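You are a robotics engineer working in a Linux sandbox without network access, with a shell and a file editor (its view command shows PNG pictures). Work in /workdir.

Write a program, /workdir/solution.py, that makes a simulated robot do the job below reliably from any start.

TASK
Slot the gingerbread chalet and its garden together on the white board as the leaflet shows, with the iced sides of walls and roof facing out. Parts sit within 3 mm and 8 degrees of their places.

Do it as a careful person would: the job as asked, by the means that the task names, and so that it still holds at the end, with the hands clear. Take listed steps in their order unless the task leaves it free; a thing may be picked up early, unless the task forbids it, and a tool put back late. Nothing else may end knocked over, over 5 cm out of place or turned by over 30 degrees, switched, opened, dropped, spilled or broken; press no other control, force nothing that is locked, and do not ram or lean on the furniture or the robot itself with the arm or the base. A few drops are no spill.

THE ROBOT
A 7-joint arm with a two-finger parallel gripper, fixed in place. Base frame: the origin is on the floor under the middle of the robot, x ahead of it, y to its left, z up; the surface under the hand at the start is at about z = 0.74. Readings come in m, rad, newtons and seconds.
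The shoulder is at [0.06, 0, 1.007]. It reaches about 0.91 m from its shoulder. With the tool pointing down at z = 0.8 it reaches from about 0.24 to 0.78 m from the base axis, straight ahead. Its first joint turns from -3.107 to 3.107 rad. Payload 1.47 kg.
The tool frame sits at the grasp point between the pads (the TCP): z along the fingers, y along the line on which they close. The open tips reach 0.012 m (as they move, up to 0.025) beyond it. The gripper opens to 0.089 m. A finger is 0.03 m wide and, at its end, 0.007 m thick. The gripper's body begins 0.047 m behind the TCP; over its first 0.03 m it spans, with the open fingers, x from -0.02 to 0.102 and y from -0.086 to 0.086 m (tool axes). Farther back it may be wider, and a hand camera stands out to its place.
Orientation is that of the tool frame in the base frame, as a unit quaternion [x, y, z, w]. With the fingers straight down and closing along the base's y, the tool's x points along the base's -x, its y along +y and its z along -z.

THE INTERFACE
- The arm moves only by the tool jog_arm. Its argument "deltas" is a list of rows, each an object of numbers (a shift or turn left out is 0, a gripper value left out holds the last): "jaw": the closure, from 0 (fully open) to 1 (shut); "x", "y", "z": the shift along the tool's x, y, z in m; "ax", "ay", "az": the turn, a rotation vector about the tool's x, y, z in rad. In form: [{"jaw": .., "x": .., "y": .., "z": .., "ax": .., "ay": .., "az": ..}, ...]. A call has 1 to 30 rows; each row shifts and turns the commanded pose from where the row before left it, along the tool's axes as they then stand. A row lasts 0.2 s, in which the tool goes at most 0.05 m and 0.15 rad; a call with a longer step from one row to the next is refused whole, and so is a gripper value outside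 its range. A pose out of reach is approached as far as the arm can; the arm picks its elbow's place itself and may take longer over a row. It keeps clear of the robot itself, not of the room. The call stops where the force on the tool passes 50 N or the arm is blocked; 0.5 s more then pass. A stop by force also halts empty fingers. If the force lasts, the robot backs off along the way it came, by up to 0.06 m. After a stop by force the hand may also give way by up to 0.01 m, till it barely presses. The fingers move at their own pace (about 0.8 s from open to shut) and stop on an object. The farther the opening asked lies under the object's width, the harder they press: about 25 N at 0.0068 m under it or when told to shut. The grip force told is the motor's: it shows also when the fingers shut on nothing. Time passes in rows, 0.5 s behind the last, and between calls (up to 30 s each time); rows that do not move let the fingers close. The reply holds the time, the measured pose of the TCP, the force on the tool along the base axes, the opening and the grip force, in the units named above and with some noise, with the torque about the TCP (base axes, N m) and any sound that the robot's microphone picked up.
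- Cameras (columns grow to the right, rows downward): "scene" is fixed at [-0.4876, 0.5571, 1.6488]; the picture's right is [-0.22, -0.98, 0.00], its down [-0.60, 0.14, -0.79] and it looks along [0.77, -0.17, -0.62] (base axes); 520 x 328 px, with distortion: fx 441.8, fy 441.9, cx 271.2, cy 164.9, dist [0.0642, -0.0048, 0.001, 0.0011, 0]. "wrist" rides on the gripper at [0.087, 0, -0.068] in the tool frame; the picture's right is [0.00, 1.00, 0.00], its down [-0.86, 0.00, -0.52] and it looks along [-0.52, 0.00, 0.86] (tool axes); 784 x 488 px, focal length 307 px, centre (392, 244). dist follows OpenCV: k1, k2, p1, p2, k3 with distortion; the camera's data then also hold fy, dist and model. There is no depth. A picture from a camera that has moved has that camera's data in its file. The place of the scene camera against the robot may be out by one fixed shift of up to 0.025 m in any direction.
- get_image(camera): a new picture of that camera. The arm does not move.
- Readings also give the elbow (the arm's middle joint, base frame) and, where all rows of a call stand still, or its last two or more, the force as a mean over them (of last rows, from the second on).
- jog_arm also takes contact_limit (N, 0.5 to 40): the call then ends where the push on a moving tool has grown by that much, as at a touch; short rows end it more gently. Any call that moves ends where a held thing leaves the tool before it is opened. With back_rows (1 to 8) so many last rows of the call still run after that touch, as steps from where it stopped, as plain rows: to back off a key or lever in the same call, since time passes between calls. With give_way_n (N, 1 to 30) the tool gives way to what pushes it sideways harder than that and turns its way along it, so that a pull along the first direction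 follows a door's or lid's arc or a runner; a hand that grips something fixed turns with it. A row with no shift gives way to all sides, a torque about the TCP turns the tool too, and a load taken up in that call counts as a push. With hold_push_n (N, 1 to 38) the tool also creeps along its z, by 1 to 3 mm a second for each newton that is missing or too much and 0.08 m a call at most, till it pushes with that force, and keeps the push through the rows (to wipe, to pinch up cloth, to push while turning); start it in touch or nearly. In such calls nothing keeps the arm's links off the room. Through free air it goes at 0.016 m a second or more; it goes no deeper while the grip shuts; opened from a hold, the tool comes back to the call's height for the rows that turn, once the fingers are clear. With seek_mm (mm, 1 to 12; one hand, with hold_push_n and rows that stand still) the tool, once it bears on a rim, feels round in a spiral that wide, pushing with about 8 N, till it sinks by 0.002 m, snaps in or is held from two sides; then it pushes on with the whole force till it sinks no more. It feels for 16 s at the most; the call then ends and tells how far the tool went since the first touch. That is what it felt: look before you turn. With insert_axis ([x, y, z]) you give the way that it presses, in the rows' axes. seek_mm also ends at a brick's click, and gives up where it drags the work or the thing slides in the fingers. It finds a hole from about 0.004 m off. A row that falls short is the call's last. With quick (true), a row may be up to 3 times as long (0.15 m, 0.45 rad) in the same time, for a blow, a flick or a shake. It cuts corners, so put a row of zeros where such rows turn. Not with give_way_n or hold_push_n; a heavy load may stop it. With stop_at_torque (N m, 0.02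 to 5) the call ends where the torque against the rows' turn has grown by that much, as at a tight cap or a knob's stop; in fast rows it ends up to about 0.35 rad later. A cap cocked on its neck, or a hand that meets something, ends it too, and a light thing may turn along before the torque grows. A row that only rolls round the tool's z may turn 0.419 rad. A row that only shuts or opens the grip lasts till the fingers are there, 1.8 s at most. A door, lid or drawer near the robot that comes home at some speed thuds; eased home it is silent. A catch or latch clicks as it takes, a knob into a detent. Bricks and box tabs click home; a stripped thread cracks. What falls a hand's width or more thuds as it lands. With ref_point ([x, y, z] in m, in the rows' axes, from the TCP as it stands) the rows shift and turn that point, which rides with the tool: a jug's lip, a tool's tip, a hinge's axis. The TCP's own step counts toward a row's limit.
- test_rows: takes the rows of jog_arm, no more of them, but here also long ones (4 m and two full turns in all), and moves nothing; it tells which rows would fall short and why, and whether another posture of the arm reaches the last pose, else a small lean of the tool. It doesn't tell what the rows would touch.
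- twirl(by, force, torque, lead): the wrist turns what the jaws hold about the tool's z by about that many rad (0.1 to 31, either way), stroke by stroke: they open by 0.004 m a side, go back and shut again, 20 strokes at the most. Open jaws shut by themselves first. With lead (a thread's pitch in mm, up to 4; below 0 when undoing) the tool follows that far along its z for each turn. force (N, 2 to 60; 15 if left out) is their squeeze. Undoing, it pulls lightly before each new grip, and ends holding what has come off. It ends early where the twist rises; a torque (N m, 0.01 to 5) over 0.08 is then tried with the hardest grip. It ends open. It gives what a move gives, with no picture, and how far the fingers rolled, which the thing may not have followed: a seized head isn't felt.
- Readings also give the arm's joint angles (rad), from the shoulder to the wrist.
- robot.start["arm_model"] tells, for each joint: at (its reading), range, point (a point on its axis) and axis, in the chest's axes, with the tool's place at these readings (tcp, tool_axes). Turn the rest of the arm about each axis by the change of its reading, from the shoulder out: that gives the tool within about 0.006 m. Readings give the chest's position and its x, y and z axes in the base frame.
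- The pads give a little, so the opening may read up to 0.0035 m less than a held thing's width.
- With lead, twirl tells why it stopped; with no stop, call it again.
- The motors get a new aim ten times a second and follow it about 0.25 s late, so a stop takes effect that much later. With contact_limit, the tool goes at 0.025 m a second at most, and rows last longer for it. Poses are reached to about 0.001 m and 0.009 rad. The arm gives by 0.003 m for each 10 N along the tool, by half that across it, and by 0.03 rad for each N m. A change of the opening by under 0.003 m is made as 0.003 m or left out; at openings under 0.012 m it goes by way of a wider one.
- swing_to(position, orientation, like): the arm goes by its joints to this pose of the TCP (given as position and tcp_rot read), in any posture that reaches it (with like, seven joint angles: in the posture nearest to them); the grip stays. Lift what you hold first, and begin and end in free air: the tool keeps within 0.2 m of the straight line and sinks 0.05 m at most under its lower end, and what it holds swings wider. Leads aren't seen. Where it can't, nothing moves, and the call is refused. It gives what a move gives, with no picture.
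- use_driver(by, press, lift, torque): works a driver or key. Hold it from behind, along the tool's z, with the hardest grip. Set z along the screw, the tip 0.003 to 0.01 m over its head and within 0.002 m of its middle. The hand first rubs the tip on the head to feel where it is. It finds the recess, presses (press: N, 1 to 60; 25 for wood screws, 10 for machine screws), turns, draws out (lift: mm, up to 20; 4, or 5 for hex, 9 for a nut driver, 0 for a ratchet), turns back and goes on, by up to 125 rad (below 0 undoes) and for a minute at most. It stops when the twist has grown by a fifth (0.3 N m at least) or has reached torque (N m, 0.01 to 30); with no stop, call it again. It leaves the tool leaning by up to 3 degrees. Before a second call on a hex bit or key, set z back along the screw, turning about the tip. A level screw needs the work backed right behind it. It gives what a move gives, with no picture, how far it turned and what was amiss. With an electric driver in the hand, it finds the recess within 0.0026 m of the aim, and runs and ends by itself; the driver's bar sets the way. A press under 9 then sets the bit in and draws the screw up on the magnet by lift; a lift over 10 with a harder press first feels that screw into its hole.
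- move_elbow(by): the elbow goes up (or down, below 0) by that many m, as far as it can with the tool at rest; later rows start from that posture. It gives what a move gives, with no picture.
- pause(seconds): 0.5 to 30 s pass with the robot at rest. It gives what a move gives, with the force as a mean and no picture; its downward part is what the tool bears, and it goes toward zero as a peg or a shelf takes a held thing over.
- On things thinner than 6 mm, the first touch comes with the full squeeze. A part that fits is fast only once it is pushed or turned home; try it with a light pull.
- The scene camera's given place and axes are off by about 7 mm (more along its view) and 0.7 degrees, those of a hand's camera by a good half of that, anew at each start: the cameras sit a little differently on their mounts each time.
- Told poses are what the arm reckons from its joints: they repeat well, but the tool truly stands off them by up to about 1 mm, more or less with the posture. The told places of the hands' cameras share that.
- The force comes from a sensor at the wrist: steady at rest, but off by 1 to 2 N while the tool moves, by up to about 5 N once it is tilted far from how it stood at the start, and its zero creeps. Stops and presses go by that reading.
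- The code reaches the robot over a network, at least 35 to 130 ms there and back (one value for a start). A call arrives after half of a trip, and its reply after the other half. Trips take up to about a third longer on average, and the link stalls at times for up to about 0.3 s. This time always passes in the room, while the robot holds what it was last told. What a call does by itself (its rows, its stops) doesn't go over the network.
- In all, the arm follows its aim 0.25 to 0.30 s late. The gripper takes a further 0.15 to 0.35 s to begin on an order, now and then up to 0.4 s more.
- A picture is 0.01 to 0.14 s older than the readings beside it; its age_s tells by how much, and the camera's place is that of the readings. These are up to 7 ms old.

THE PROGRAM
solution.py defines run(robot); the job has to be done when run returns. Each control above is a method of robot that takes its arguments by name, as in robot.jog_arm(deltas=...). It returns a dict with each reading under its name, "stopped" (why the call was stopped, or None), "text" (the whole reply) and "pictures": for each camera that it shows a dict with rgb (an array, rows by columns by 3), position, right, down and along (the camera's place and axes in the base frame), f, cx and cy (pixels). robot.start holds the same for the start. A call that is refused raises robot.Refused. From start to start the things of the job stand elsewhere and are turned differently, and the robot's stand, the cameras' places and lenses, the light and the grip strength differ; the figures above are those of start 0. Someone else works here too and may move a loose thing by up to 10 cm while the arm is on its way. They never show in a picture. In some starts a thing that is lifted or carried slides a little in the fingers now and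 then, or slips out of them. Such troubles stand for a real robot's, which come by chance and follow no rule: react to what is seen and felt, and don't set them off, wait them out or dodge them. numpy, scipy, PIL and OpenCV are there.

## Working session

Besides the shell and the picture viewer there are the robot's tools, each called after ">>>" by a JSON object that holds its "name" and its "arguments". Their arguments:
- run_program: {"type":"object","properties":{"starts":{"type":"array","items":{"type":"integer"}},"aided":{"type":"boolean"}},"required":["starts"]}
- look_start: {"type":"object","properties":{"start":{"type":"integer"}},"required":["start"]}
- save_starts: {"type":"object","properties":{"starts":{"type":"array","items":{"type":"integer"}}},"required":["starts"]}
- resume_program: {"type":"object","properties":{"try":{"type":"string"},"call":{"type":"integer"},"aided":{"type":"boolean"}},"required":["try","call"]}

Start 0 reads:
t: 0.0
position: [0.4548, 0.0832, 0.9822]
tcp_rot: [0.0, 1.0, 0.0, -0.001]
ft_force: [0.0, 0.0, 0.0]
wrist_torque: [0.0, 0.0, 0.0]
opening: 0.0888
finger_force: 0.0
joint angles: [1.611, -0.716, -1.136, 2.192, -0.653, 1.354, -2.386]
elbow: [0.1148, -0.173, 1.243]
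chest position: [-0.0002, 0.0001, 1.0068]
chest axes: [[1.0, 0.0, 0.0], [0.0, 1.0, 0.0], [0.0, 0.0, 1.0]]
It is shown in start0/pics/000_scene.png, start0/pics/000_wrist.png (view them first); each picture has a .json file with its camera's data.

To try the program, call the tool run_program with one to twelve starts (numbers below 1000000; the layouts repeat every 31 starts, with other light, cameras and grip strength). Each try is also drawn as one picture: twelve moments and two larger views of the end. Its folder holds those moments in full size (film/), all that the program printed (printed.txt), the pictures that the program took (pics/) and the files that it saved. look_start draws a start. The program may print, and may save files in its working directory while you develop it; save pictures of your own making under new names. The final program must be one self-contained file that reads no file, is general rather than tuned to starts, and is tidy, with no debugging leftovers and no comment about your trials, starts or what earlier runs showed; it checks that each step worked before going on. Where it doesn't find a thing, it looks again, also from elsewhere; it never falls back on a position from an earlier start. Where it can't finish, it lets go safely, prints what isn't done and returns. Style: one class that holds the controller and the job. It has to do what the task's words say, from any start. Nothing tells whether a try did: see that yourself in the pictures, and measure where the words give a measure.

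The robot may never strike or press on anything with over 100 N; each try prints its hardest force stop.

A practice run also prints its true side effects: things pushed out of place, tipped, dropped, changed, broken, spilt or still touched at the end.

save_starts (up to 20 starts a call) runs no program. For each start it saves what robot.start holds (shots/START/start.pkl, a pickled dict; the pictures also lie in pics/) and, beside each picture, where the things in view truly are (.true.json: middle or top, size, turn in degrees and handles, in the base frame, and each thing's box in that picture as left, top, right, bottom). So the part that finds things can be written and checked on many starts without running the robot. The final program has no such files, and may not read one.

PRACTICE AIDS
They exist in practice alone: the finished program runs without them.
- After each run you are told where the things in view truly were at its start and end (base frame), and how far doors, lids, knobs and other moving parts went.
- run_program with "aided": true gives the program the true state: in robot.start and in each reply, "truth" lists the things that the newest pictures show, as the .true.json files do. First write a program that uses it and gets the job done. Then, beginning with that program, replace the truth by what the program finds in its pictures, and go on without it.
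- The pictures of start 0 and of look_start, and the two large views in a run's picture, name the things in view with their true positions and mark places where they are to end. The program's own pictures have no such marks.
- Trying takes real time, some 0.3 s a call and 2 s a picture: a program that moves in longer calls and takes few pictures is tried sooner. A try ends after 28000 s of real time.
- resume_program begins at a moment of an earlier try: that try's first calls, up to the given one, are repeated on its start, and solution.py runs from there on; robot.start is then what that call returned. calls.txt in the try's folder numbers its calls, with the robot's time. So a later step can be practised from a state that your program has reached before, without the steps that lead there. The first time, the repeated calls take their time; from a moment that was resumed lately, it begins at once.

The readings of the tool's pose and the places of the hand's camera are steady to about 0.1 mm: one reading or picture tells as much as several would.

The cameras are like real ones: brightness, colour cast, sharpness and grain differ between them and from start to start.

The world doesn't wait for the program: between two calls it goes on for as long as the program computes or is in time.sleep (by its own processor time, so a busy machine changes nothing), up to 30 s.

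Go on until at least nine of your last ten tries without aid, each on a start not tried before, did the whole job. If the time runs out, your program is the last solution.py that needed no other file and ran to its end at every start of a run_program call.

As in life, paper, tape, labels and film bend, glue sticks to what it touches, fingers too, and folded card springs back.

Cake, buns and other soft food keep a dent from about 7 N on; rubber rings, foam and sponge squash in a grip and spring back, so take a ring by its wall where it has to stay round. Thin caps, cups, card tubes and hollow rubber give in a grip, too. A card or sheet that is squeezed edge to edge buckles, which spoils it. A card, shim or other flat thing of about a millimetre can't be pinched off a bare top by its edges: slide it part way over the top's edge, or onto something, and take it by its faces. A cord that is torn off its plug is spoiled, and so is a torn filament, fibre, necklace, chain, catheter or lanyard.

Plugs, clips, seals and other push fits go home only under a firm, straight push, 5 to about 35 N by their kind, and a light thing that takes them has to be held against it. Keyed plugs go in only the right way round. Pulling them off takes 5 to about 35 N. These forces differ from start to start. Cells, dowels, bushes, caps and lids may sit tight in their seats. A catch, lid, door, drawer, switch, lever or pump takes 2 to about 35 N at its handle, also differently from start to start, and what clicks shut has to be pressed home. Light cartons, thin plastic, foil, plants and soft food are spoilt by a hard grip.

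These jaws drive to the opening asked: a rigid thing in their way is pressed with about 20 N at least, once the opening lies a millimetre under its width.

```bash
cd /workdir; ls -laR . | head -50; cat start0/pics/*.json; nproc; free -g; python3 -V; pip list 2>/dev/null
```

```text
.:
total 16
drwxr-xr-x  4 agent agent 4096 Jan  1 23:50 .
drwxr-xr-x 22 root  root  4096 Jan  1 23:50 ..
drwxr-xr-x  2 agent agent 4096 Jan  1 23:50 pics
drwxr-xr-x  3 agent agent 4096 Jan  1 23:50 start0

./pics:
total 8
drwxr-xr-x 2 agent agent 4096 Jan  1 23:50 .
drwxr-xr-x 4 agent agent 4096 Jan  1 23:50 ..

./start0:
total 12
drwxr-xr-x 3 agent agent 4096 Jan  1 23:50 .
drwxr-xr-x 4 agent agent 4096 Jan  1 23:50 ..
drwxr-xr-x 2 agent agent 4096 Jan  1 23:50 pics

./start0/pics:
total 760
drwxr-xr-x 2 agent agent   4096 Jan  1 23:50 .
drwxr-xr-x 3 agent agent   4096 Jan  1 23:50 ..
-rw-r--r-- 1 agent agent    277 Jan  1  1970 000_scene.json
-rw-r--r-- 1 agent agent 253895 Jan  1  1970 000_scene.png
-rw-r--r-- 1 agent agent    195 Jan  1  1970 000_wrist.json
-rw-r--r-- 1 agent agent 506206 Jan  1  1970 000_wrist.png
{"position": [-0.4876, 0.5571, 1.6488], "right": [-0.2191, -0.9757, 0.0], "down": [-0.6035, 0.1355, -0.7858], "along": [0.7667, -0.1721, -0.6185], "f": 441.8, "cx": 271.2, "cy": 164.9, "fy": 441.9, "dist": [0.0642, -0.0048, 0.001, 0.0011, 0], "model": "radial", "age_s": 0.038}{"position": [0.3678, 0.0827, 1.0494], "right": [0.0001, 1.0, -0.0011], "down": [0.8561, 0.0004, 0.5169], "along": [0.5169, -0.001, -0.8561], "f": 306.6, "cx": 392.0, "cy": 244.0, "age_s": 0.021}2
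               total        used        free      shared  buff/cache   available
Mem:               3           0           3           0           0           3
Swap:              0           0           0
Python 3.13.15
```

View /workdir/start0/pics/000_scene.png

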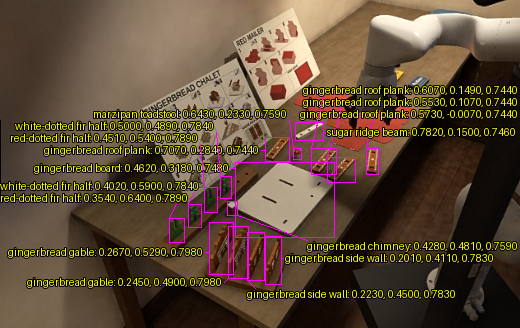

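View /workdir/start0/pics/000_wrist.png

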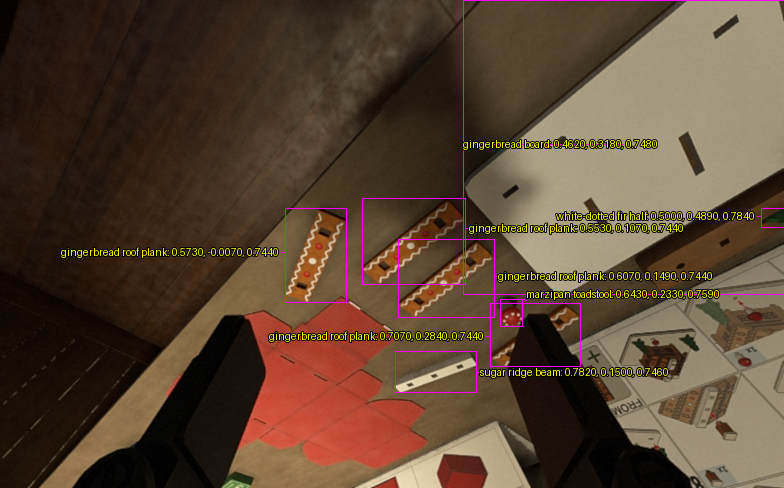

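>>> {"name": "save_starts", "arguments": {"starts": [0,1,2,3,4,5,6,7,8,9,10,11,12,13,14,15]}}

```text
shots/0: start.pkl, pics/000_scene.true.json, pics/000_wrist.true.json
shots/1: start.pkl, pics/000_scene.true.json, pics/000_wrist.true.json
shots/2: start.pkl, pics/000_scene.true.json, pics/000_wrist.true.json
shots/3: start.pkl, pics/000_scene.true.json, pics/000_wrist.true.json
shots/4: start.pkl, pics/000_scene.true.json, pics/000_wrist.true.json
shots/5: start.pkl, pics/000_scene.true.json, pics/000_wrist.true.json
shots/6: start.pkl, pics/000_scene.true.json, pics/000_wrist.true.json
shots/7: start.pkl, pics/000_scene.true.json, pics/000_wrist.true.json
shots/8: start.pkl, pics/000_scene.true.json, pics/000_wrist.true.json
shots/9: start.pkl, pics/000_scene.true.json, pics/000_wrist.true.json
shots/10: start.pkl, pics/000_scene.true.json, pics/000_wrist.true.json
shots/11: start.pkl, pics/000_scene.true.json, pics/000_wrist.true.json
shots/12: start.pkl, pics/000_scene.true.json, pics/000_wrist.true.json
shots/13: start.pkl, pics/000_scene.true.json, pics/000_wrist.true.json
shots/14: start.pkl, pics/000_scene.true.json, pics/000_wrist.true.json
shots/15: start.pkl, pics/000_scene.true.json, pics/000_wrist.true.json
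```

>>> {"name": "look_start", "arguments": {"start": 1}}

```text
t: 0.0
position: [0.4614, -0.0366, 0.9894]
tcp_rot: [-0.002, 1.0, 0.0, 0.0]
ft_force: [0.0, 0.0, 0.0]
wrist_torque: [0.0, 0.0, 0.0]
opening: 0.0888
finger_force: 0.1
joint angles: [1.417, 1.079, -2.021, 2.14, 0.92, 1.639, 2.279]
elbow: [0.1439, 0.2369, 1.1661]
chest position: [-0.0001, -0.0, 1.0071]
chest axes: [[1.0, 0.0004, 0.0], [-0.0004, 1.0, 0.0], [0.0, 0.0, 1.0]]
pictures: runs/002_start1/pics/000_scene.png, runs/002_start1/pics/000_wrist.png
```

```bash
cd /workdir; ls -R shots/0 runs; cat shots/0/pics/*true.json; python3 -c "
import pickle
d=pickle.load(open('shots/0/start.pkl','rb'))
for k,v in d.items():
    if k!='pictures': print(k,v)
for k,v in d['pictures'].items(): print(k,{a:b for a,b in v.items() if a!='rgb'})
"
```

```text
runs:
002_start1

runs/002_start1:
pics

runs/002_start1/pics:
000_scene.json
000_scene.png
000_wrist.json
000_wrist.png

shots/0:
pics
start.pkl

shots/0/pics:
000_scene.json
000_scene.png
000_scene.true.json
000_wrist.json
000_wrist.png
000_wrist.true.json
{"time_s": 0.0, "things": [{"name": "gingerbread board", "centre": [0.462, 0.318, 0.748], "size": [0.26, 0.2, 0.016], "yaw": -46.0, "tilt": 0, "foot_top_z": [0.74, 0.756], "box": [235, 162, 334, 237]}, {"name": "gingerbread side wall", "centre": [0.201, 0.411, 0.783], "size": [0.112, 0.008, 0.061], "yaw": -29.0, "tilt": 0, "foot_top_z": [0.753, 0.814], "box": [265, 236, 281, 284]}, {"name": "gingerbread gable", "centre": [0.245, 0.49, 0.798], "size": [0.125, 0.008, 0.092], "yaw": -29.0, "tilt": 0, "foot_top_z": [0.752, 0.844], "box": [228, 226, 248, 278]}, {"name": "gingerbread side wall", "centre": [0.223, 0.45, 0.783], "size": [0.112, 0.008, 0.061], "yaw": -29.0, "tilt": 0, "foot_top_z": [0.753, 0.814], "box":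 [247, 232, 264, 280]}, {"name": "gingerbread gable", "centre": [0.267, 0.529, 0.798], "size": [0.125, 0.008, 0.092], "yaw": -29.0, "tilt": 0, "foot_top_z": [0.752, 0.844], "box": [209, 222, 233, 274]}, {"name": "gingerbread roof plank", "centre": [0.573, -0.007, 0.744], "size": [0.031, 0.13, 0.008], "yaw": 64.0, "tilt": 0, "foot_top_z": [0.74, 0.748], "box": [366, 148, 378, 174]}, {"name": "gingerbread roof plank", "centre": [0.553, 0.107, 0.744], "size": [0.031, 0.13, 0.008], "yaw": 43.0, "tilt": 0, "foot_top_z": [0.74, 0.748], "box": [327, 157, 355, 182]}, {"name": "gingerbread roof plank", "centre": [0.607, 0.149, 0.744], "size": [0.031, 0.13, 0.008], "yaw": 47.0, "tilt": 0, "foot_top_z": [0.74, 0.748], "box": [311, 148, 336, 174]}, {"name": "gingerbread roof plank", "centre": [0.707, 0.284, 0.744], "size": [0.031, 0.13, 0.008], "yaw": 51.0, "tilt": 0, "foot_top_z": [0.74, 0.748], "box": [265, 137, 289, 161]}, {"name": "sugar ridge beam", "centre": [0.782, 0.15, 0.746], "size": [0.018, 0.13, 0.013], "yaw": 31.0, "tilt": 0, "foot_top_z": [0.74, 0.753], "box": [295, 122, 323, 140]}, {"name": "red-dotted fir half", "centre": [0.354, 0.64, 0.789], "size": [0.05, 0.006, 0.073], "yaw": -46.0, "tilt": 0, "foot_top_z": [0.753, 0.826], "box": [169, 218, 184, 242]}, {"name": "white-dotted fir half", "centre": [0.402, 0.59, 0.784], "size": [0.05, 0.006, 0.064], "yaw": -46.0, "tilt": 0, "foot_top_z": [0.752, 0.816], "box": [188, 204, 201, 227]}, {"name": "red-dotted fir half", "centre": [0.451, 0.54, 0.789], "size": [0.05, 0.006, 0.073], "yaw": -46.0, "tilt": 0, "foot_top_z": [0.753, 0.826], "box": [204, 187, 217, 212]}, {"name": "white-dotted fir half", "centre": [0.5, 0.489, 0.784], "size": [0.05, 0.006, 0.064], "yaw": -46.0, "tilt": 0, "foot_top_z": [0.752, 0.816], "box": [220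, 176, 231, 198]}, {"name": "gingerbread chimney", "centre": [0.428, 0.481, 0.759], "size": [0.021, 0.021, 0.038], "yaw": 127.0, "tilt": 0, "foot_top_z": [0.74, 0.778], "box": [227, 201, 237, 215]}, {"name": "marzipan toadstool", "centre": [0.643, 0.233, 0.759], "size": [0.026, 0.026, 0.039], "yaw": -168.0, "tilt": 0, "foot_top_z": [0.74, 0.779], "box": [293, 148, 301, 159]}]}{"time_s": 0.0, "things": [{"name": "gingerbread board", "centre": [0.462, 0.318, 0.748], "size": [0.26, 0.2, 0.016], "yaw": -46.0, "tilt": 0, "foot_top_z": [0.74, 0.756], "box": [463, 0, 784, 294]}, {"name": "gingerbread side wall", "centre": [0.201, 0.411, 0.783], "size": [0.112, 0.008, 0.061], "yaw": -29.0, "tilt": 0, "foot_top_z": [0.753, 0.814]}, {"name": "gingerbread gable", "centre": [0.245, 0.49, 0.798], "size": [0.125, 0.008, 0.092], "yaw": -29.0, "tilt": 0, "foot_top_z": [0.752, 0.844]}, {"name": "gingerbread side wall", "centre": [0.223, 0.45, 0.783], "size": [0.112, 0.008, 0.061], "yaw": -29.0, "tilt": 0, "foot_top_z": [0.753, 0.814]}, {"name": "gingerbread gable", "centre": [0.267, 0.529, 0.798], "size": [0.125, 0.008, 0.092], "yaw": -29.0, "tilt": 0, "foot_top_z": [0.752, 0.844]}, {"name": "gingerbread roof plank", "centre": [0.573, -0.007, 0.744], "size": [0.031, 0.13, 0.008], "yaw": 64.0, "tilt": 0, "foot_top_z": [0.74, 0.748], "box": [285, 208, 346, 302]}, {"name": "gingerbread roof plank", "centre": [0.553, 0.107, 0.744], "size": [0.031, 0.13, 0.008], "yaw": 43.0, "tilt": 0, "foot_top_z": [0.74, 0.748], "box": [362, 198, 465, 284]}, {"name": "gingerbread roof plank", "centre": [0.607, 0.149, 0.744], "size": [0.031, 0.13, 0.008], "yaw": 47.0, "tilt": 0, "foot_top_z": [0.74, 0.748], "box": [398, 239, 494, 317]}, {"name": "gingerbread roof plank", "centre": [0.707, 0.284, 0.744], "size":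 [0.031, 0.13, 0.008], "yaw": 51.0, "tilt": 0, "foot_top_z": [0.74, 0.748], "box": [490, 303, 580, 366]}, {"name": "sugar ridge beam", "centre": [0.782, 0.15, 0.746], "size": [0.018, 0.13, 0.013], "yaw": 31.0, "tilt": 0, "foot_top_z": [0.74, 0.753], "box": [395, 351, 476, 392]}, {"name": "red-dotted fir half", "centre": [0.354, 0.64, 0.789], "size": [0.05, 0.006, 0.073], "yaw": -46.0, "tilt": 0, "foot_top_z": [0.753, 0.826]}, {"name": "white-dotted fir half", "centre": [0.402, 0.59, 0.784], "size": [0.05, 0.006, 0.064], "yaw": -46.0, "tilt": 0, "foot_top_z": [0.752, 0.816]}, {"name": "red-dotted fir half", "centre": [0.451, 0.54, 0.789], "size": [0.05, 0.006, 0.073], "yaw": -46.0, "tilt": 0, "foot_top_z": [0.753, 0.826]}, {"name": "white-dotted fir half", "centre": [0.5, 0.489, 0.784], "size": [0.05, 0.006, 0.064], "yaw": -46.0, "tilt": 0, "foot_top_z": [0.752, 0.816], "box": [761, 208, 784, 227]}, {"name": "gingerbread chimney", "centre": [0.428, 0.481, 0.759], "size": [0.021, 0.021, 0.038], "yaw": 127.0, "tilt": 0, "foot_top_z": [0.74, 0.778]}, {"name": "marzipan toadstool", "centre": [0.643, 0.233, 0.759], "size": [0.026, 0.026, 0.039], "yaw": -168.0, "tilt": 0, "foot_top_z": [0.74, 0.779], "box": [500, 299, 522, 326]}]}stopped None
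text t: 0.0
position: [0.4548, 0.0832, 0.9822]
tcp_rot: [0.0, 1.0, 0.0, -0.001]
ft_force: [0.0, 0.0, 0.0]
wrist_torque: [0.0, 0.0, 0.0]
opening: 0.0888
finger_force: 0.0
joint angles: [1.611, -0.716, -1.136, 2.192, -0.653, 1.354, -2.386]
elbow: [0.1148, -0.173, 1.243]
chest position: [-0.0002, 0.0001, 1.0068]
chest axes: [[1.0, 0.0, 0.0], [0.0, 1.0, 0.0], [0.0, 0.0, 1.0]]
t 0.0
position [0.4548, 0.0832, 0.9822]
tcp_rot [0.0, 1.0, 0.0, -0.001]
ft_force [0.0, 0.0, 0.0]
wrist_torque [0.0, 0.0, 0.0]
opening 0.0888
finger_force 0.0
joint angles [1.611, -0.716, -1.136, 2.192, -0.653, 1.354, -2.386]
elbow [0.1148, -0.173, 1.243]
chest position [-0.0002, 0.0001, 1.0068]
chest axes [[1.0, 0.0, 0.0], [0.0, 1.0, 0.0], [0.0, 0.0, 1.0]]
arm_model {'at': [1.61146, -0.71489, -1.13551, 2.19283, -0.65345, 1.3549, -2.38552], 'range': [[-3.05433, 3.05433], [-2.02458, 2.05949], [-3.05433, 3.05433], [-0.05236, 3.15905], [-3.05433, 3.05433], [-1.65806, 3.10669], [-3.05433, 3.05433]], 'point': [[0.06, 0.0, 0.0], [0.06, 0.0, 0.0], [0.0678, -0.1919, 0.2213], [0.1147, -0.1733, 0.2358], [0.4, 0.0311, 0.2221], [0.4, 0.0311, 0.2221], [0.4551, 0.0832, 0.125]], 'axis': [[0.0, 0.0, 1.0], [-0.9992, -0.0407, 0.0], [0.0267, -0.655, 0.7552], [-0.4492, 0.667, 0.5944], [0.7102, 0.6703, -0.2153], [-0.6862, 0.7274, 0.001], [-0.0015, 0.0, -1.0]], 'slides': [False, False, False, False, False, False, False], 'tcp': [0.4549, 0.0832, -0.0248], 'tool_axes': [[-1.0, -0.0002, 0.0015], [-0.0002, 1.0, 0.0], [-0.0015, 0.0, -1.0]]}
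scene {'position': array([-0.4876,  0.5571,  1.6488]), 'right': array([-0.2191, -0.9757,  0.    ]), 'down': array([-0.6035,  0.1355, -0.7858]), 'along': array([ 0.7667, -0.1721, -0.6185]), 'f': 441.8, 'cx': 271.2, 'cy': 164.9, 'fy': 441.9, 'dist': array([ 0.0642, -0.0048,  0.001 ,  0.0011,  0.    ]), 'model': 'radial', 'age_s': 0.038}
wrist {'position': array([0.3678, 0.0827, 1.0494]), 'right': array([ 1.0e-04,  1.0e+00, -1.1e-03]), 'down': array([8.561e-01, 4.000e-04, 5.169e-01]), 'along': array([ 0.5169, -0.001 , -0.8561]), 'f': 306.6, 'cx': 392.0, 'cy': 244.0, 'age_s': 0.021}
```

View /workdir/runs/002_start1/pics/000_scene.png

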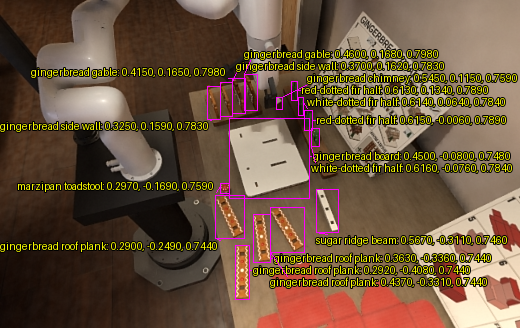

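View /workdir/runs/002_start1/pics/000_wrist.png

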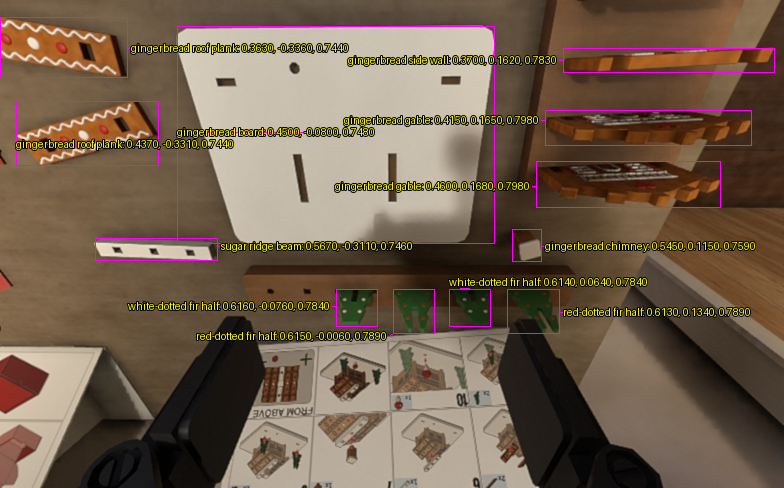

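>>> {"name": "save_starts", "arguments": {"starts": [16,17,18,19,20,21,22,23,24,25,26,27,28,29,30]}}

```text
shots/16: start.pkl, pics/000_scene.true.json, pics/000_wrist.true.json
shots/17: start.pkl, pics/000_scene.true.json, pics/000_wrist.true.json
shots/18: start.pkl, pics/000_scene.true.json, pics/000_wrist.true.json
shots/19: start.pkl, pics/000_scene.true.json, pics/000_wrist.true.json
shots/20: start.pkl, pics/000_scene.true.json, pics/000_wrist.true.json
shots/21: start.pkl, pics/000_scene.true.json, pics/000_wrist.true.json
shots/22: start.pkl, pics/000_scene.true.json, pics/000_wrist.true.json
shots/23: start.pkl, pics/000_scene.true.json, pics/000_wrist.true.json
shots/24: start.pkl, pics/000_scene.true.json, pics/000_wrist.true.json
shots/25: start.pkl, pics/000_scene.true.json, pics/000_wrist.true.json
shots/26: start.pkl, pics/000_scene.true.json, pics/000_wrist.true.json
shots/27: start.pkl, pics/000_scene.true.json, pics/000_wrist.true.json
shots/28: start.pkl, pics/000_scene.true.json, pics/000_wrist.true.json
shots/29: start.pkl, pics/000_scene.true.json, pics/000_wrist.true.json
shots/30: start.pkl, pics/000_scene.true.json, pics/000_wrist.true.json
```

```bash
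cd /workdir; mkdir -p v; cat > mont.py <<'E'
import sys,cv2,numpy as np
def mont(ims,cols,out,scale=1,labels=None):
    ims=[cv2.imread(i) if isinstance(i,str) else i for i in ims]
    ims=[cv2.resize(i,None,fx=scale,fy=scale,interpolation=cv2.INTER_AREA if scale<1 else cv2.INTER_CUBIC) for i in ims]
    h=max(i.shape[0] for i in ims);w=max(i.shape[1] for i in ims)
    rows=(len(ims)+cols-1)//cols
    M=np.zeros((rows*h,cols*w,3),np.uint8)
    for k,i in enumerate(ims):
        if i.ndim==2:i=cv2.cvtColor(i,cv2.COLOR_GRAY2BGR)
        i=i.copy()
        if labels: cv2.putText(i,str(labels[k]),(3,14),0,0.5,(0,255,255),1)
        M[k//cols*h:k//cols*h+i.shape[0],k%cols*w:k%cols*w+i.shape[1]]=i
    cv2.imwrite(out,M)
E
python3 -c "
from mont import *
mont([f'shots/{i}/pics/000_scene.png' for i in range(12)],3,'v/a.png',1,list(range(12)))
"
```

```text
(no output)
```

View /workdir/v/a.png

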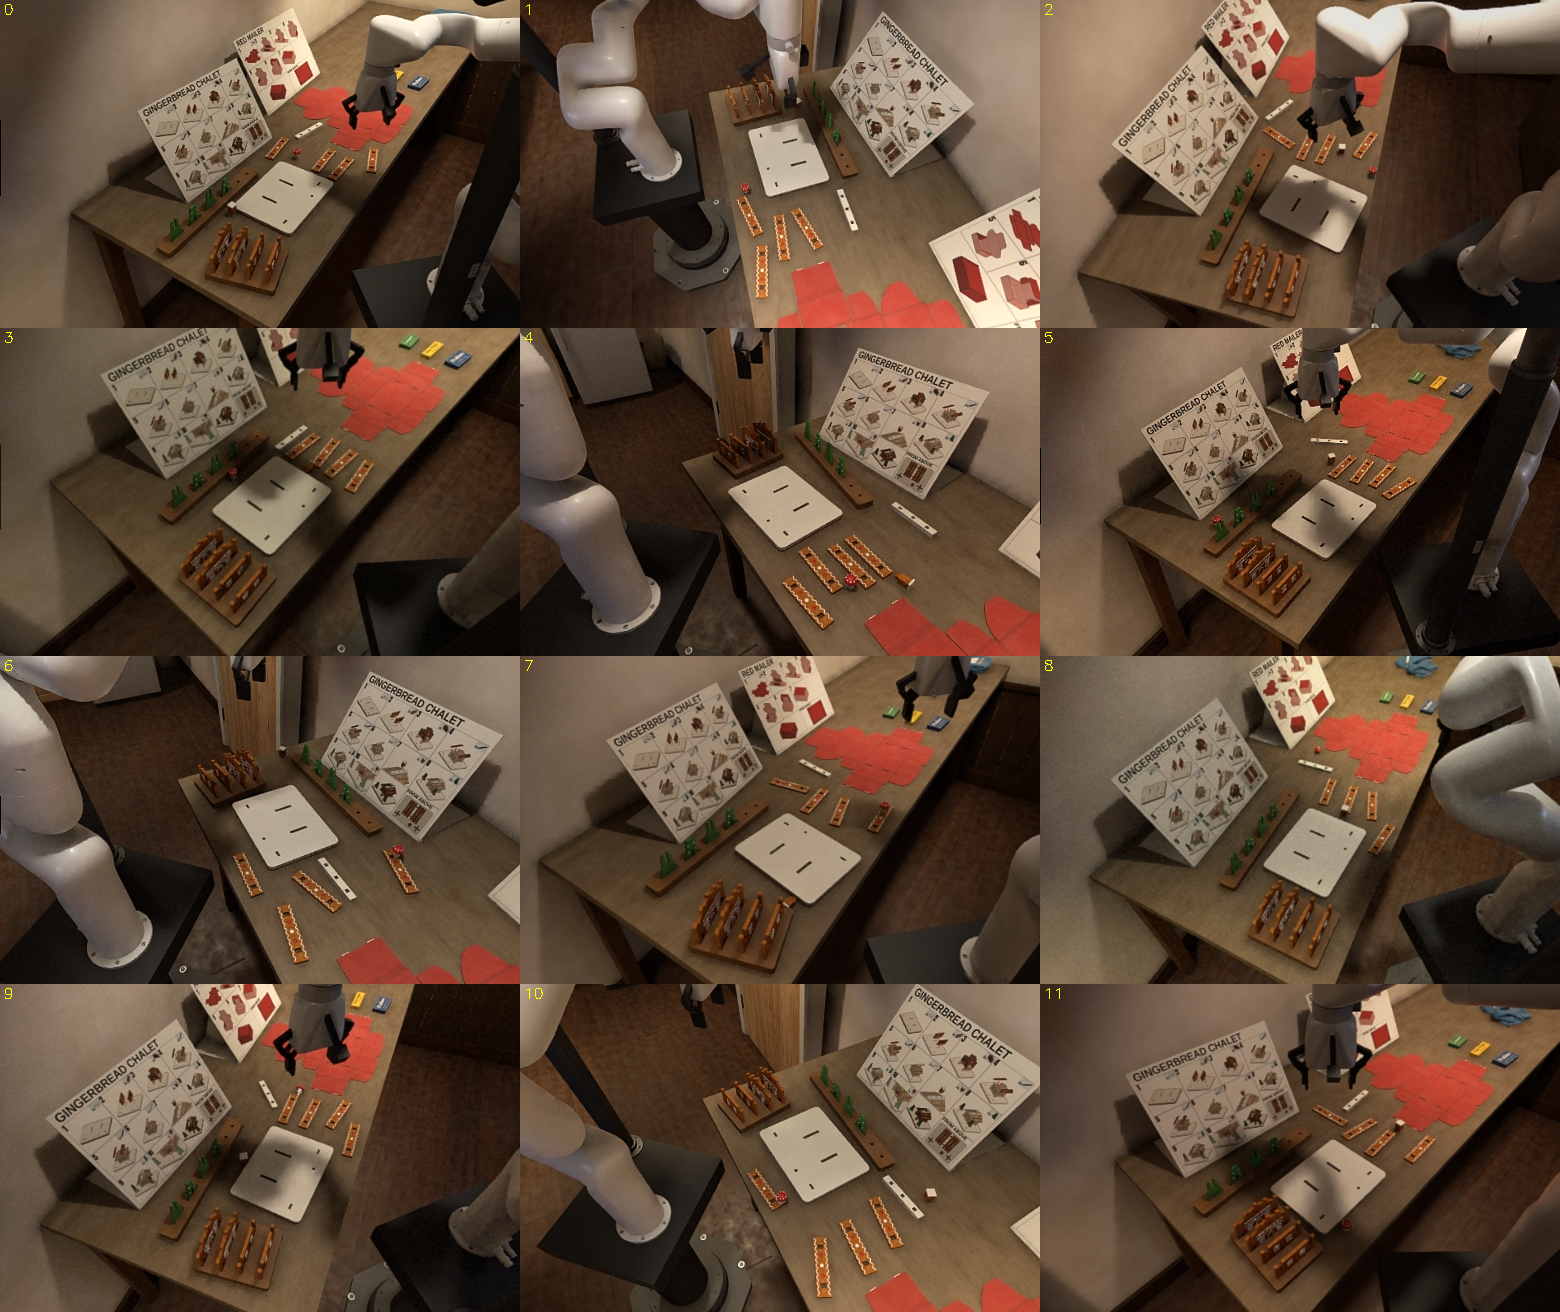

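```bash
cd /workdir; cat > tab.py <<'E'
import json,numpy as np,pickle
for s in range(31):
    T={}
    d=json.load(open(f'shots/{s}/pics/000_scene.true.json'))['things']
    d2=json.load(open(f'shots/{s}/pics/000_wrist.true.json'))['things']
    if len(d2)>len(d): d=d2
    st=pickle.load(open(f'shots/{s}/start.pkl','rb'))
    o=f'{s:2d} n={len(d)} '
    for t in d:
        n=t['name']
        c=t['centre']
        if 'board' in n: o+=f"B({c[0]:.2f},{c[1]:.2f},{t['foot_top_z'][0]:.3f},{t['yaw']:.0f}) "
        if 'wall' in n or 'gable' in n: o+=f"{'W' if 'wall' in n else 'G'}({c[0]:.2f},{c[1]:.2f},{t['yaw']:.0f}) "
        if 'chim' in n or 'toad' in n: o+=f"{n.split()[1][0]}({c[0]:.2f},{c[1]:.2f},{c[2]:.3f},{t['yaw']:.0f},t{t['tilt']}) "
    print(o)
E
python3 tab.py
```

```text
 0 n=16 B(0.46,0.32,0.740,-46) W(0.20,0.41,-29) G(0.24,0.49,-29) W(0.22,0.45,-29) G(0.27,0.53,-29) c(0.43,0.48,0.759,127,t0) t(0.64,0.23,0.759,-168,t0) 
 1 n=16 B(0.45,-0.08,0.740,-89) W(0.33,0.16,-86) G(0.41,0.17,-86) W(0.37,0.16,-86) G(0.46,0.17,-86) c(0.55,0.12,0.759,111,t0) t(0.30,-0.17,0.759,-85,t0) 
 2 n=16 B(0.43,0.28,0.740,32) W(0.26,0.44,-44) G(0.32,0.51,-44) W(0.29,0.47,-44) G(0.35,0.54,-44) c(0.57,0.10,0.759,141,t0) t(0.44,0.07,0.759,-26,t0) 
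 3 n=16 B(0.35,0.40,0.740,-44) W(0.10,0.47,-42) G(0.16,0.54,-42) W(0.13,0.50,-42) G(0.19,0.57,-42) c(0.46,0.29,0.750,54,t86) t(0.44,0.51,0.759,-43,t0) 
 4 n=16 B(0.30,0.35,0.740,-41) W(0.10,0.49,-39) G(0.15,0.56,-39) W(0.12,0.52,-39) G(0.18,0.59,-39) c(0.60,0.17,0.750,-33,t86) t(0.49,0.13,0.759,-134,t0) 
 5 n=16 B(0.32,0.34,0.740,-48) W(0.07,0.48,-46) G(0.14,0.54,-46) W(0.11,0.51,-46) G(0.17,0.57,-46) c(0.56,0.26,0.759,9,t0) t(0.34,0.65,0.759,14,t0) 
 6 n=16 B(0.28,0.42,0.740,-47) W(0.04,0.48,-39) G(0.09,0.55,-39) W(0.06,0.51,-39) G(0.12,0.58,-39) c(0.19,0.73,0.759,87,t0) t(0.58,0.39,0.767,128,t0) 
 7 n=16 B(0.42,0.31,0.740,35) W(0.20,0.40,-27) G(0.24,0.48,-27) W(0.22,0.44,-27) G(0.26,0.52,-27) c(0.28,0.35,0.750,-143,t86) t(0.53,0.03,0.767,-102,t0) 
 8 n=16 B(0.39,0.37,0.740,-48) W(0.14,0.44,-44) G(0.21,0.51,-44) W(0.17,0.48,-44) G(0.24,0.54,-44) c(0.50,0.24,0.759,-41,t0) t(0.84,0.21,0.750,-129,t73) 
 9 n=16 B(0.40,0.35,0.740,-49) W(0.20,0.49,-38) G(0.25,0.56,-38) W(0.22,0.53,-38) G(0.28,0.60,-38) c(0.47,0.45,0.759,-103,t0) t(0.67,0.17,0.750,-77,t73) 
10 n=16 B(0.39,0.31,0.740,-43) W(0.14,0.37,-36) G(0.19,0.44,-36) W(0.17,0.40,-36) G(0.22,0.48,-36) c(0.70,0.25,0.759,-160,t0) t(0.36,0.14,0.759,173,t0) 
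11 n=16 B(0.36,0.32,0.740,-45) W(0.14,0.41,-48) G(0.20,0.47,-48) W(0.17,0.44,-48) G(0.23,0.50,-48) c(0.57,0.09,0.759,36,t0) t(0.22,0.29,0.759,60,t0) 
12 n=16 B(0.38,0.24,0.740,135) W(0.18,0.40,-54) G(0.26,0.46,-54) W(0.22,0.43,-54) G(0.29,0.48,-54) c(0.37,0.65,0.759,-95,t0) t(0.60,0.11,0.759,-5,t0) 
13 n=16 B(0.34,0.37,0.740,-43) W(0.09,0.48,-53) G(0.16,0.53,-53) W(0.12,0.51,-53) G(0.19,0.56,-53) c(0.24,0.24,0.759,120,t0) t(0.60,0.25,0.759,-17,t0) 
14 n=16 B(0.44,0.08,0.740,-89) W(0.39,0.33,-86) G(0.47,0.33,-86) W(0.43,0.33,-86) G(0.52,0.33,-86) c(0.26,0.02,0.759,-140,t0) t(0.29,-0.04,0.759,90,t0) 
15 n=16 B(0.30,0.34,0.740,-146) W(0.05,0.46,-45) G(0.12,0.52,-45) W(0.09,0.49,-45) G(0.15,0.56,-45) c(0.65,0.26,0.759,-134,t0) t(0.42,0.14,0.759,66,t0) 
16 n=16 B(0.41,0.30,0.740,-143) W(0.23,0.42,-28) G(0.27,0.50,-28) W(0.25,0.46,-28) G(0.29,0.54,-28) c(0.75,0.29,0.767,24,t0) t(0.58,0.20,0.759,43,t0) 
17 n=16 B(0.33,0.43,0.740,-45) W(0.09,0.51,-46) G(0.15,0.57,-46) W(0.12,0.54,-46) G(0.18,0.60,-46) c(0.31,0.61,0.759,75,t0) t(0.53,0.20,0.767,-169,t0) 
18 n=16 B(0.33,0.30,0.740,-52) W(0.10,0.42,-44) G(0.16,0.49,-44) W(0.13,0.46,-44) G(0.19,0.52,-44) c(0.59,0.39,0.759,-171,t0) t(0.26,0.20,0.759,-178,t0) 
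19 n=16 B(0.23,0.40,0.740,-42) W(0.01,0.51,-43) G(0.07,0.57,-43) W(0.04,0.54,-43) G(0.10,0.60,-43) c(0.42,0.57,0.759,-53,t0) t(0.34,0.19,0.759,50,t0) 
20 n=16 B(0.33,0.34,0.740,-43) W(0.09,0.47,-56) G(0.16,0.52,-56) W(0.12,0.49,-56) G(0.20,0.54,-56) c(0.26,0.19,0.767,-164,t0) t(0.66,0.24,0.759,-110,t0) 
21 n=16 B(0.39,-0.08,0.740,-99) W(0.33,0.19,-89) G(0.42,0.19,-89) W(0.37,0.19,-89) G(0.46,0.19,-89) c(0.63,-0.26,0.759,148,t0) t(0.65,0.06,0.759,10,t0) 
22 n=16 B(0.42,0.06,0.740,-89) W(0.38,0.33,-97) G(0.47,0.32,-97) W(0.43,0.32,-97) G(0.52,0.31,-97) c(0.41,-0.16,0.750,102,t86) t(0.65,-0.14,0.759,16,t0) 
23 n=16 B(0.46,0.37,0.740,-46) W(0.22,0.47,-49) G(0.28,0.53,-49) W(0.25,0.50,-49) G(0.32,0.56,-49) c(0.44,0.69,0.759,62,t0) t(0.38,0.61,0.759,85,t0) 
24 n=16 B(0.38,0.36,0.740,-46) W(0.18,0.51,-49) G(0.25,0.56,-49) W(0.21,0.53,-49) G(0.28,0.59,-49) c(0.61,0.39,0.759,-155,t0) t(0.69,0.38,0.759,100,t0) 
25 n=16 B(0.29,0.38,0.740,140) W(0.05,0.50,-43) G(0.11,0.57,-43) W(0.08,0.53,-43) G(0.14,0.60,-43) c(0.36,0.72,0.750,43,t86) t(0.46,0.39,0.759,91,t0) 
26 n=16 B(0.40,0.26,0.740,-129) W(0.20,0.35,-39) G(0.26,0.42,-39) W(0.23,0.38,-39) G(0.28,0.45,-39) c(0.60,0.10,0.767,162,t0) t(0.61,0.18,0.759,-101,t0) 
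27 n=16 B(0.40,-0.06,0.740,-92) W(0.37,0.17,-81) G(0.46,0.18,-81) W(0.42,0.17,-81) G(0.51,0.19,-81) c(0.36,-0.29,0.767,55,t0) t(0.65,-0.23,0.759,-128,t0) 
28 n=16 B(0.43,0.07,0.740,-94) W(0.33,0.30,-82) G(0.42,0.31,-82) W(0.37,0.31,-82) G(0.46,0.32,-82) c(0.40,-0.23,0.767,-105,t0) t(0.51,-0.19,0.759,60,t0) 
29 n=16 B(0.45,0.08,0.740,-89) W(0.35,0.30,-86) G(0.44,0.31,-86) W(0.39,0.31,-86) G(0.48,0.32,-86) c(0.66,-0.07,0.759,-103,t0) t(0.66,0.16,0.759,-117,t0) 
30 n=16 B(0.48,0.30,0.740,-45) W(0.28,0.48,-45) G(0.34,0.54,-45) W(0.31,0.51,-45) G(0.37,0.57,-45) c(0.58,0.42,0.759,-134,t0) t(0.67,0.26,0.759,138,t0) 
```

```bash
cd /workdir; cat > base.py <<'E'
import numpy as np, cv2, pickle
from scipy.spatial.transform import Rotation as Rot
def rz(a): return Rot.from_rotvec([0,0,a]).as_matrix()
def down(yaw):
    "tool pointing down; camera looks toward heading yaw"
    return rz(yaw)@np.diag([-1.,1,-1])
CAMP=np.array([0.087,0,-0.068]); CAMA=np.array([-0.5169,0,0.8561])
class Arm:
    def __init__(s,robot):
        s.r=robot; s.take(robot.start); s.p=s.mp.copy(); s.R=s.mR.copy(); s.n=0
    def take(s,o):
        s.o=o
        if 'position' in o:
            s.mp=np.array(o['position']); s.mR=Rot.from_quat(o['tcp_rot']).as_matrix()
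        return o
    def rows(s,p,R,step=0.04,turn=0.13,jaw=None):
        p=np.array(p,float)
        rv=Rot.from_matrix(s.R.T@R).as_rotvec()
        n=max(1,int(np.ceil(max(np.linalg.norm(p-s.p)/step,np.linalg.norm(rv)/turn))))
        out=[];Rc=s.R.copy();d=(p-s.p)/n
        for i in range(n):
            l=Rc.T@d
            r=dict(x=l[0],y=l[1],z=l[2],ax=rv[0]/n,ay=rv[1]/n,az=rv[2]/n)
            if jaw is not None: r['jaw']=jaw
            out.append({k:float(v) for k,v in r.items()});Rc=Rc@Rot.from_rotvec(rv/n).as_matrix()
        return out
    def move(s,p,R=None,step=0.04,turn=0.13,jaw=None,**kw):
        R=s.R if R is None else R
        rows=s.rows(p,R,step,turn,jaw)
        for i in range(0,len(rows),30):
            o=s.take(s.r.jog_arm(deltas=rows[i:i+30],**kw))
            if o['stopped']: break
        if o['stopped']:
            print('STOP',o['stopped']); s.p=s.mp.copy(); s.R=s.mR.copy()
        else: s.p=np.array(p,float); s.R=R.copy()
        return o
    def swing(s,p,R,like=None):
        kw={} if like is None else dict(like=[float(x) for x in like])
        o=s.take(s.r.swing_to(position=[float(x) for x in p],orientation=[float(x) for x in Rot.from_matrix(R).as_quat()],**kw))
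        s.p=np.array(p,float); s.R=R.copy(); return o
    def jaw(s,w):
        return s.take(s.r.jog_arm(deltas=[dict(jaw=float(np.clip(1-w/0.089,0,1)))]))
    def pic(s,name=None,cam='wrist'):
        o=s.r.get_image(camera=cam); P=o['pictures'][cam]
        if name:
            P=dict(P,tp=s.mp,tR=s.mR,truth=o.get('truth'))
            pickle.dump(P,open(name+'.pkl','wb'))
            cv2.imwrite(name+'.png',P['rgb'][...,::-1])
        return P
    def campose(s,target,dist,yaw,elev):
        "camera looks at target, heading yaw, looking down by elev"
        R=down(yaw); cur=np.arctan2(0.8561,0.5169)
        R=R@Rot.from_rotvec([0,(elev-cur),0]).as_matrix()
        a=R@CAMA
        return np.array(target)-dist*a-R@CAMP,R
E
cat > mk.sh <<'E'
#!/bin/bash
cat base.py $1 > solution.py
E
chmod +x mk.sh
cat > e1.py <<'E'
def run(robot):
    a=Arm(robot)
    print(robot.start.keys())
    print(robot.start['truth'])
    o=a.move([0.45,0.05,1.05],down(0))
    print(o['text']); print(o.keys(), o.get('pictures',{}).keys())
    p,R=a.campose([0.8,0.05,0.88],0.40,0,np.radians(35))
    print(p,R@CAMA)
    o=a.move(p,R); print(o['text'])
    a.pic('leaf0')
    o=robot.test_rows(deltas=[dict(z=0.1)]); print(o)
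E
./mk.sh e1.py
```

```text
(no output)
```

>>> {"name": "run_program", "arguments": {"starts": [1], "aided": true}}

```text
start 1: the program ran to its end; ended at 3 s after 4 calls; force stops 0; side effects: none; picture: runs/004_start1/film.png
truly, at the start (base frame, m): gingerbread board middle [0.45, -0.08, 0.748], turned -89.0 degrees; gingerbread side wall middle [0.325, 0.159, 0.783], turned -86.0 degrees; gingerbread gable middle [0.415, 0.165, 0.798], turned -86.0 degrees; gingerbread side wall middle [0.37, 0.162, 0.783], turned -86.0 degrees; gingerbread gable middle [0.46, 0.168, 0.798], turned -86.0 degrees; gingerbread roof plank middle [0.292, -0.408, 0.744], turned 167.0 degrees; gingerbread roof plank middle [0.363, -0.336, 0.744], turned -7.0 degrees; gingerbread roof plank middle [0.29, -0.249, 0.744], turned 11.0 degrees; gingerbread roof plank middle [0.437, -0.331, 0.744], turned -166.0 degrees; sugar ridge beam middle [0.567, -0.311, 0.746], turned -2.0 degrees; red-dotted fir half middle [0.613, 0.134, 0.789], turned -89.0 degrees; white-dotted fir half middle [0.614, 0.064, 0.784], turned -89.0 degrees; red-dotted fir half middle [0.615, -0.006, 0.789], turned -89.0 degrees; white-dotted fir half middle [0.616, -0.076, 0.784], turned -89.0 degrees; gingerbread chimney middle [0.545, 0.115, 0.759], turned 111.0 degrees; marzipan toadstool middle [0.297, -0.169, 0.759], turned -85.0 degrees
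truly, at the end (base frame, m): gingerbread board middle [0.45, -0.08, 0.748], turned -89.0 degrees; gingerbread side wall middle [0.325, 0.159, 0.783], turned -86.0 degrees; gingerbread gable middle [0.415, 0.165, 0.798], turned -86.0 degrees; gingerbread side wall middle [0.37, 0.162, 0.783], turned -86.0 degrees; gingerbread gable middle [0.46, 0.168, 0.798], turned -86.0 degrees; gingerbread roof plank middle [0.292, -0.408, 0.744], turned 167.0 degrees; gingerbread roof plank middle [0.363, -0.336, 0.744], turned -7.0 degrees; gingerbread roof plank middle [0.29, -0.249, 0.744], turned 11.0 degrees; gingerbread roof plank middle [0.437, -0.331, 0.744], turned -166.0 degrees; sugar ridge beam middle [0.567, -0.311, 0.746], turned -2.0 degrees; red-dotted fir half middle [0.613, 0.134, 0.789], turned -89.0 degrees; white-dotted fir half middle [0.614, 0.064, 0.784], turned -89.0 degrees; red-dotted fir half middle [0.615, -0.006, 0.789], turned -89.0 degrees; white-dotted fir half middle [0.616, -0.076, 0.784], turned -89.0 degrees; gingerbread chimney middle [0.545, 0.115, 0.759], turned 111.0 degrees; marzipan toadstool middle [0.297, -0.169, 0.759], turned -85.0 degrees
y row is in reach', 'every row is in reach': '', 'truth': [{'name': 'gingerbread board', 'centre': [0.45, -0.08, 0.748], 'size': [0.26, 0.2, 0.016], 'yaw': -89.0, 'tilt': 0, 'foot_top_z': [0.74, 0.756]}, {'name': 'gingerbread side wall', 'centre': [0.325, 0.159, 0.783], 'size': [0.112, 0.008, 0.061], 'yaw': -86.0, 'tilt': 0, 'foot_top_z': [0.753, 0.814]}, {'name': 'gingerbread gable', 'centre': [0.415, 0.165, 0.798], 'size': [0.125, 0.008, 0.092], 'yaw': -86.0, 'tilt': 0, 'foot_top_z': [0.752, 0.844]}, {'name': 'gingerbread side wall', 'centre': [0.37, 0.162, 0.783], 'size': [0.112, 0.008, 0.061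], 'yaw': -86.0, 'tilt': 0, 'foot_top_z': [0.753, 0.814]}, {'name': 'gingerbread gable', 'centre': [0.46, 0.168, 0.798], 'size': [0.125, 0.008, 0.092], 'yaw': -86.0, 'tilt': 0, 'foot_top_z': [0.752, 0.844]}, {'name': 'gingerbread roof plank', 'centre': [0.292, -0.408, 0.744], 'size': [0.031, 0.13, 0.008], 'yaw': 167.0, 'tilt': 0, 'foot_top_z': [0.74, 0.748]}, {'name': 'gingerbread roof plank', 'centre': [0.363, -0.336, 0.744], 'size': [0.031, 0.13, 0.008], 'yaw': -7.0, 'tilt': 0, 'foot_top_z': [0.74, 0.748]}, {'name': 'gingerbread roof plank', 'centre': [0.29, -0.249, 0.744], 'size': [0.031, 0.13, 0.008], 'yaw': 11.0, 'tilt': 0, 'foot_top_z': [0.74, 0.748]}, {'name': 'gingerbread roof plank', 'centre': [0.437, -0.331, 0.744], 'size': [0.031, 0.13, 0.008], 'yaw': -166.0, 'tilt': 0, 'foot_top_z': [0.74, 0.748]}, {'name': 'sugar ridge beam', 'centre': [0.567, -0.311, 0.746], 'size': [0.018, 0.13, 0.013], 'yaw': -2.0, 'tilt': 0, 'foot_top_z': [0.74, 0.753]}, {'name': 'red-dotted fir half', 'centre': [0.613, 0.134, 0.789], 'size': [0.05, 0.006, 0.073], 'yaw': -89.0, 'tilt': 0, 'foot_top_z': [0.753, 0.826]}, {'name': 'white-dotted fir half', 'centre': [0.614, 0.064, 0.784], 'size': [0.05, 0.006, 0.064], 'yaw': -89.0, 'tilt': 0, 'foot_top_z': [0.752, 0.816]}, {'name': 'red-dotted fir half', 'centre': [0.615, -0.006, 0.789], 'size': [0.05, 0.006, 0.073], 'yaw': -89.0, 'tilt': 0, 'foot_top_z': [0.753, 0.826]}, {'name': 'white-dotted fir half', 'centre': [0.616, -0.076, 0.784], 'size': [0.05, 0.006, 0.064], 'yaw': -89.0, 'tilt': 0, 'foot_top_z': [0.752, 0.816]}, {'name': 'gingerbread chimney', 'centre': [0.545, 0.115, 0.759], 'size': [0.021, 0.021, 0.038], 'yaw': 111.0, 'tilt': 0, 'foot_top_z': [0.74, 0.778]}, {'name': 'marzipan toadstool', 'centre': [0.297, -0.169, 0.759], 'size':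 [0.026, 0.026, 0.039], 'yaw': -85.0, 'tilt': 0, 'foot_top_z': [0.74, 0.779]}], 'pictures': {}}
```

```bash
cd /workdir; ls -R runs/004_start1; cut -c1-400 runs/004_start1/printed.txt | head -50; cat runs/004_start1/calls.txt
```

```text
runs/004_start1:
calls.txt
film
film.png
leaf0.pkl
leaf0.png
pics
printed.txt
solution.py

runs/004_start1/film:
00_0s.png
01_0s.png
02_0s.png
03_0s.png
04_0s.png
05_0s.png
06_3s.png
07_3s.png
08_3s.png
09_3s.png
10_3s.png
11_3s.png

runs/004_start1/pics:
000_scene.json
000_scene.png
000_wrist.json
000_wrist.png
003_wrist.json
003_wrist.png
dict_keys(['stopped', 'text', 't', 'position', 'tcp_rot', 'ft_force', 'wrist_torque', 'opening', 'finger_force', 'joint angles', 'elbow', 'chest position', 'chest axes', 'truth', 'pictures', 'arm_model'])
[{'name': 'gingerbread board', 'centre': [0.45, -0.08, 0.748], 'size': [0.26, 0.2, 0.016], 'yaw': -89.0, 'tilt': 0, 'foot_top_z': [0.74, 0.756]}, {'name': 'gingerbread side wall', 'centre': [0.325, 0.159, 0.783], 'size': [0.112, 0.008, 0.061], 'yaw': -86.0, 'tilt': 0, 'foot_top_z': [0.753, 0.814]}, {'name': 'gingerbread gable', 'centre': [0.415, 0.165, 0.798], 'size': [0.125, 0.008, 0.092], 'yaw':
t: 1.2
position: [0.4502, 0.0504, 1.0504]
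tcp_rot: [-0.002, 1.0, -0.001, 0.001]
ft_force: [0.0, -0.1, 0.0]
wrist_torque: [0.02, 0.01, 0.0]
opening: 0.0888
finger_force: 0.1
joint angles: [1.573, 1.112, -2.15, 2.014, 0.887, 1.824, 2.466]
elbow: [0.1032, 0.25, 1.163]
joints allow a turn about the tool's z of: [0.873, -6.283]
chest position: [-0.0001, -0.0, 1.0071]
chest axes: [[1.0, 0.0, 0.0], [0.0, 1.0, 0.0], [0.0, 0.0, 1.0]]
dict_keys(['stopped', 'text', 't', 'position', 'tcp_rot', 'ft_force', 'wrist_torque', 'opening', 'finger_force', 'joint angles', 'elbow', "joints allow a turn about the tool's z of", 'chest position', 'chest axes', 'truth', 'pictures']) dict_keys([])
[0.57940291 0.05       1.08247641] [ 0.81919006  0.         -0.57360306]
t: 2.6
position: [0.5796, 0.0496, 1.0829]
tcp_rot: [0.001, 0.979, 0.001, 0.204]
ft_force: [-0.2, 0.2, -0.1]
wrist_torque: [-0.03, -0.04, -0.01]
opening: 0.0888
finger_force: 0.1
joint angles: [1.459, 1.114, -2.065, 1.934, 1.204, 1.487, 2.494]
elbow: [0.1337, 0.2449, 1.159]
joints allow a turn about the tool's z of: [0.524, -6.109]
chest position: [-0.0001, -0.0, 1.0071]
chest axes: [[1.0, 0.0, 0.0], [0.0, 1.0, 0.0], [0.0, 0.0, 1.0]]
{'stopped': None, 'text': 'every row is in reach', 'every row is in reach': '', 'truth': [{'name': 'gingerbread board', 'centre': [0.45, -0.08, 0.748], 'size': [0.26, 0.2, 0.016], 'yaw': -89.0, 'tilt': 0, 'foot_top_z': [0.74, 0.756]}, {'name': 'gingerbread side wall', 'centre': [0.325, 0.159, 0.783], 'size': [0.112, 0.008, 0.061], 'yaw': -86.0, 'tilt': 0, 'foot_top_z': [0.753, 0.814]}, {'name': 'g
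1 1.2 s jog_arm
2 2.6 s jog_arm
3 2.7 s get_image
4 2.8 s test_rows
```

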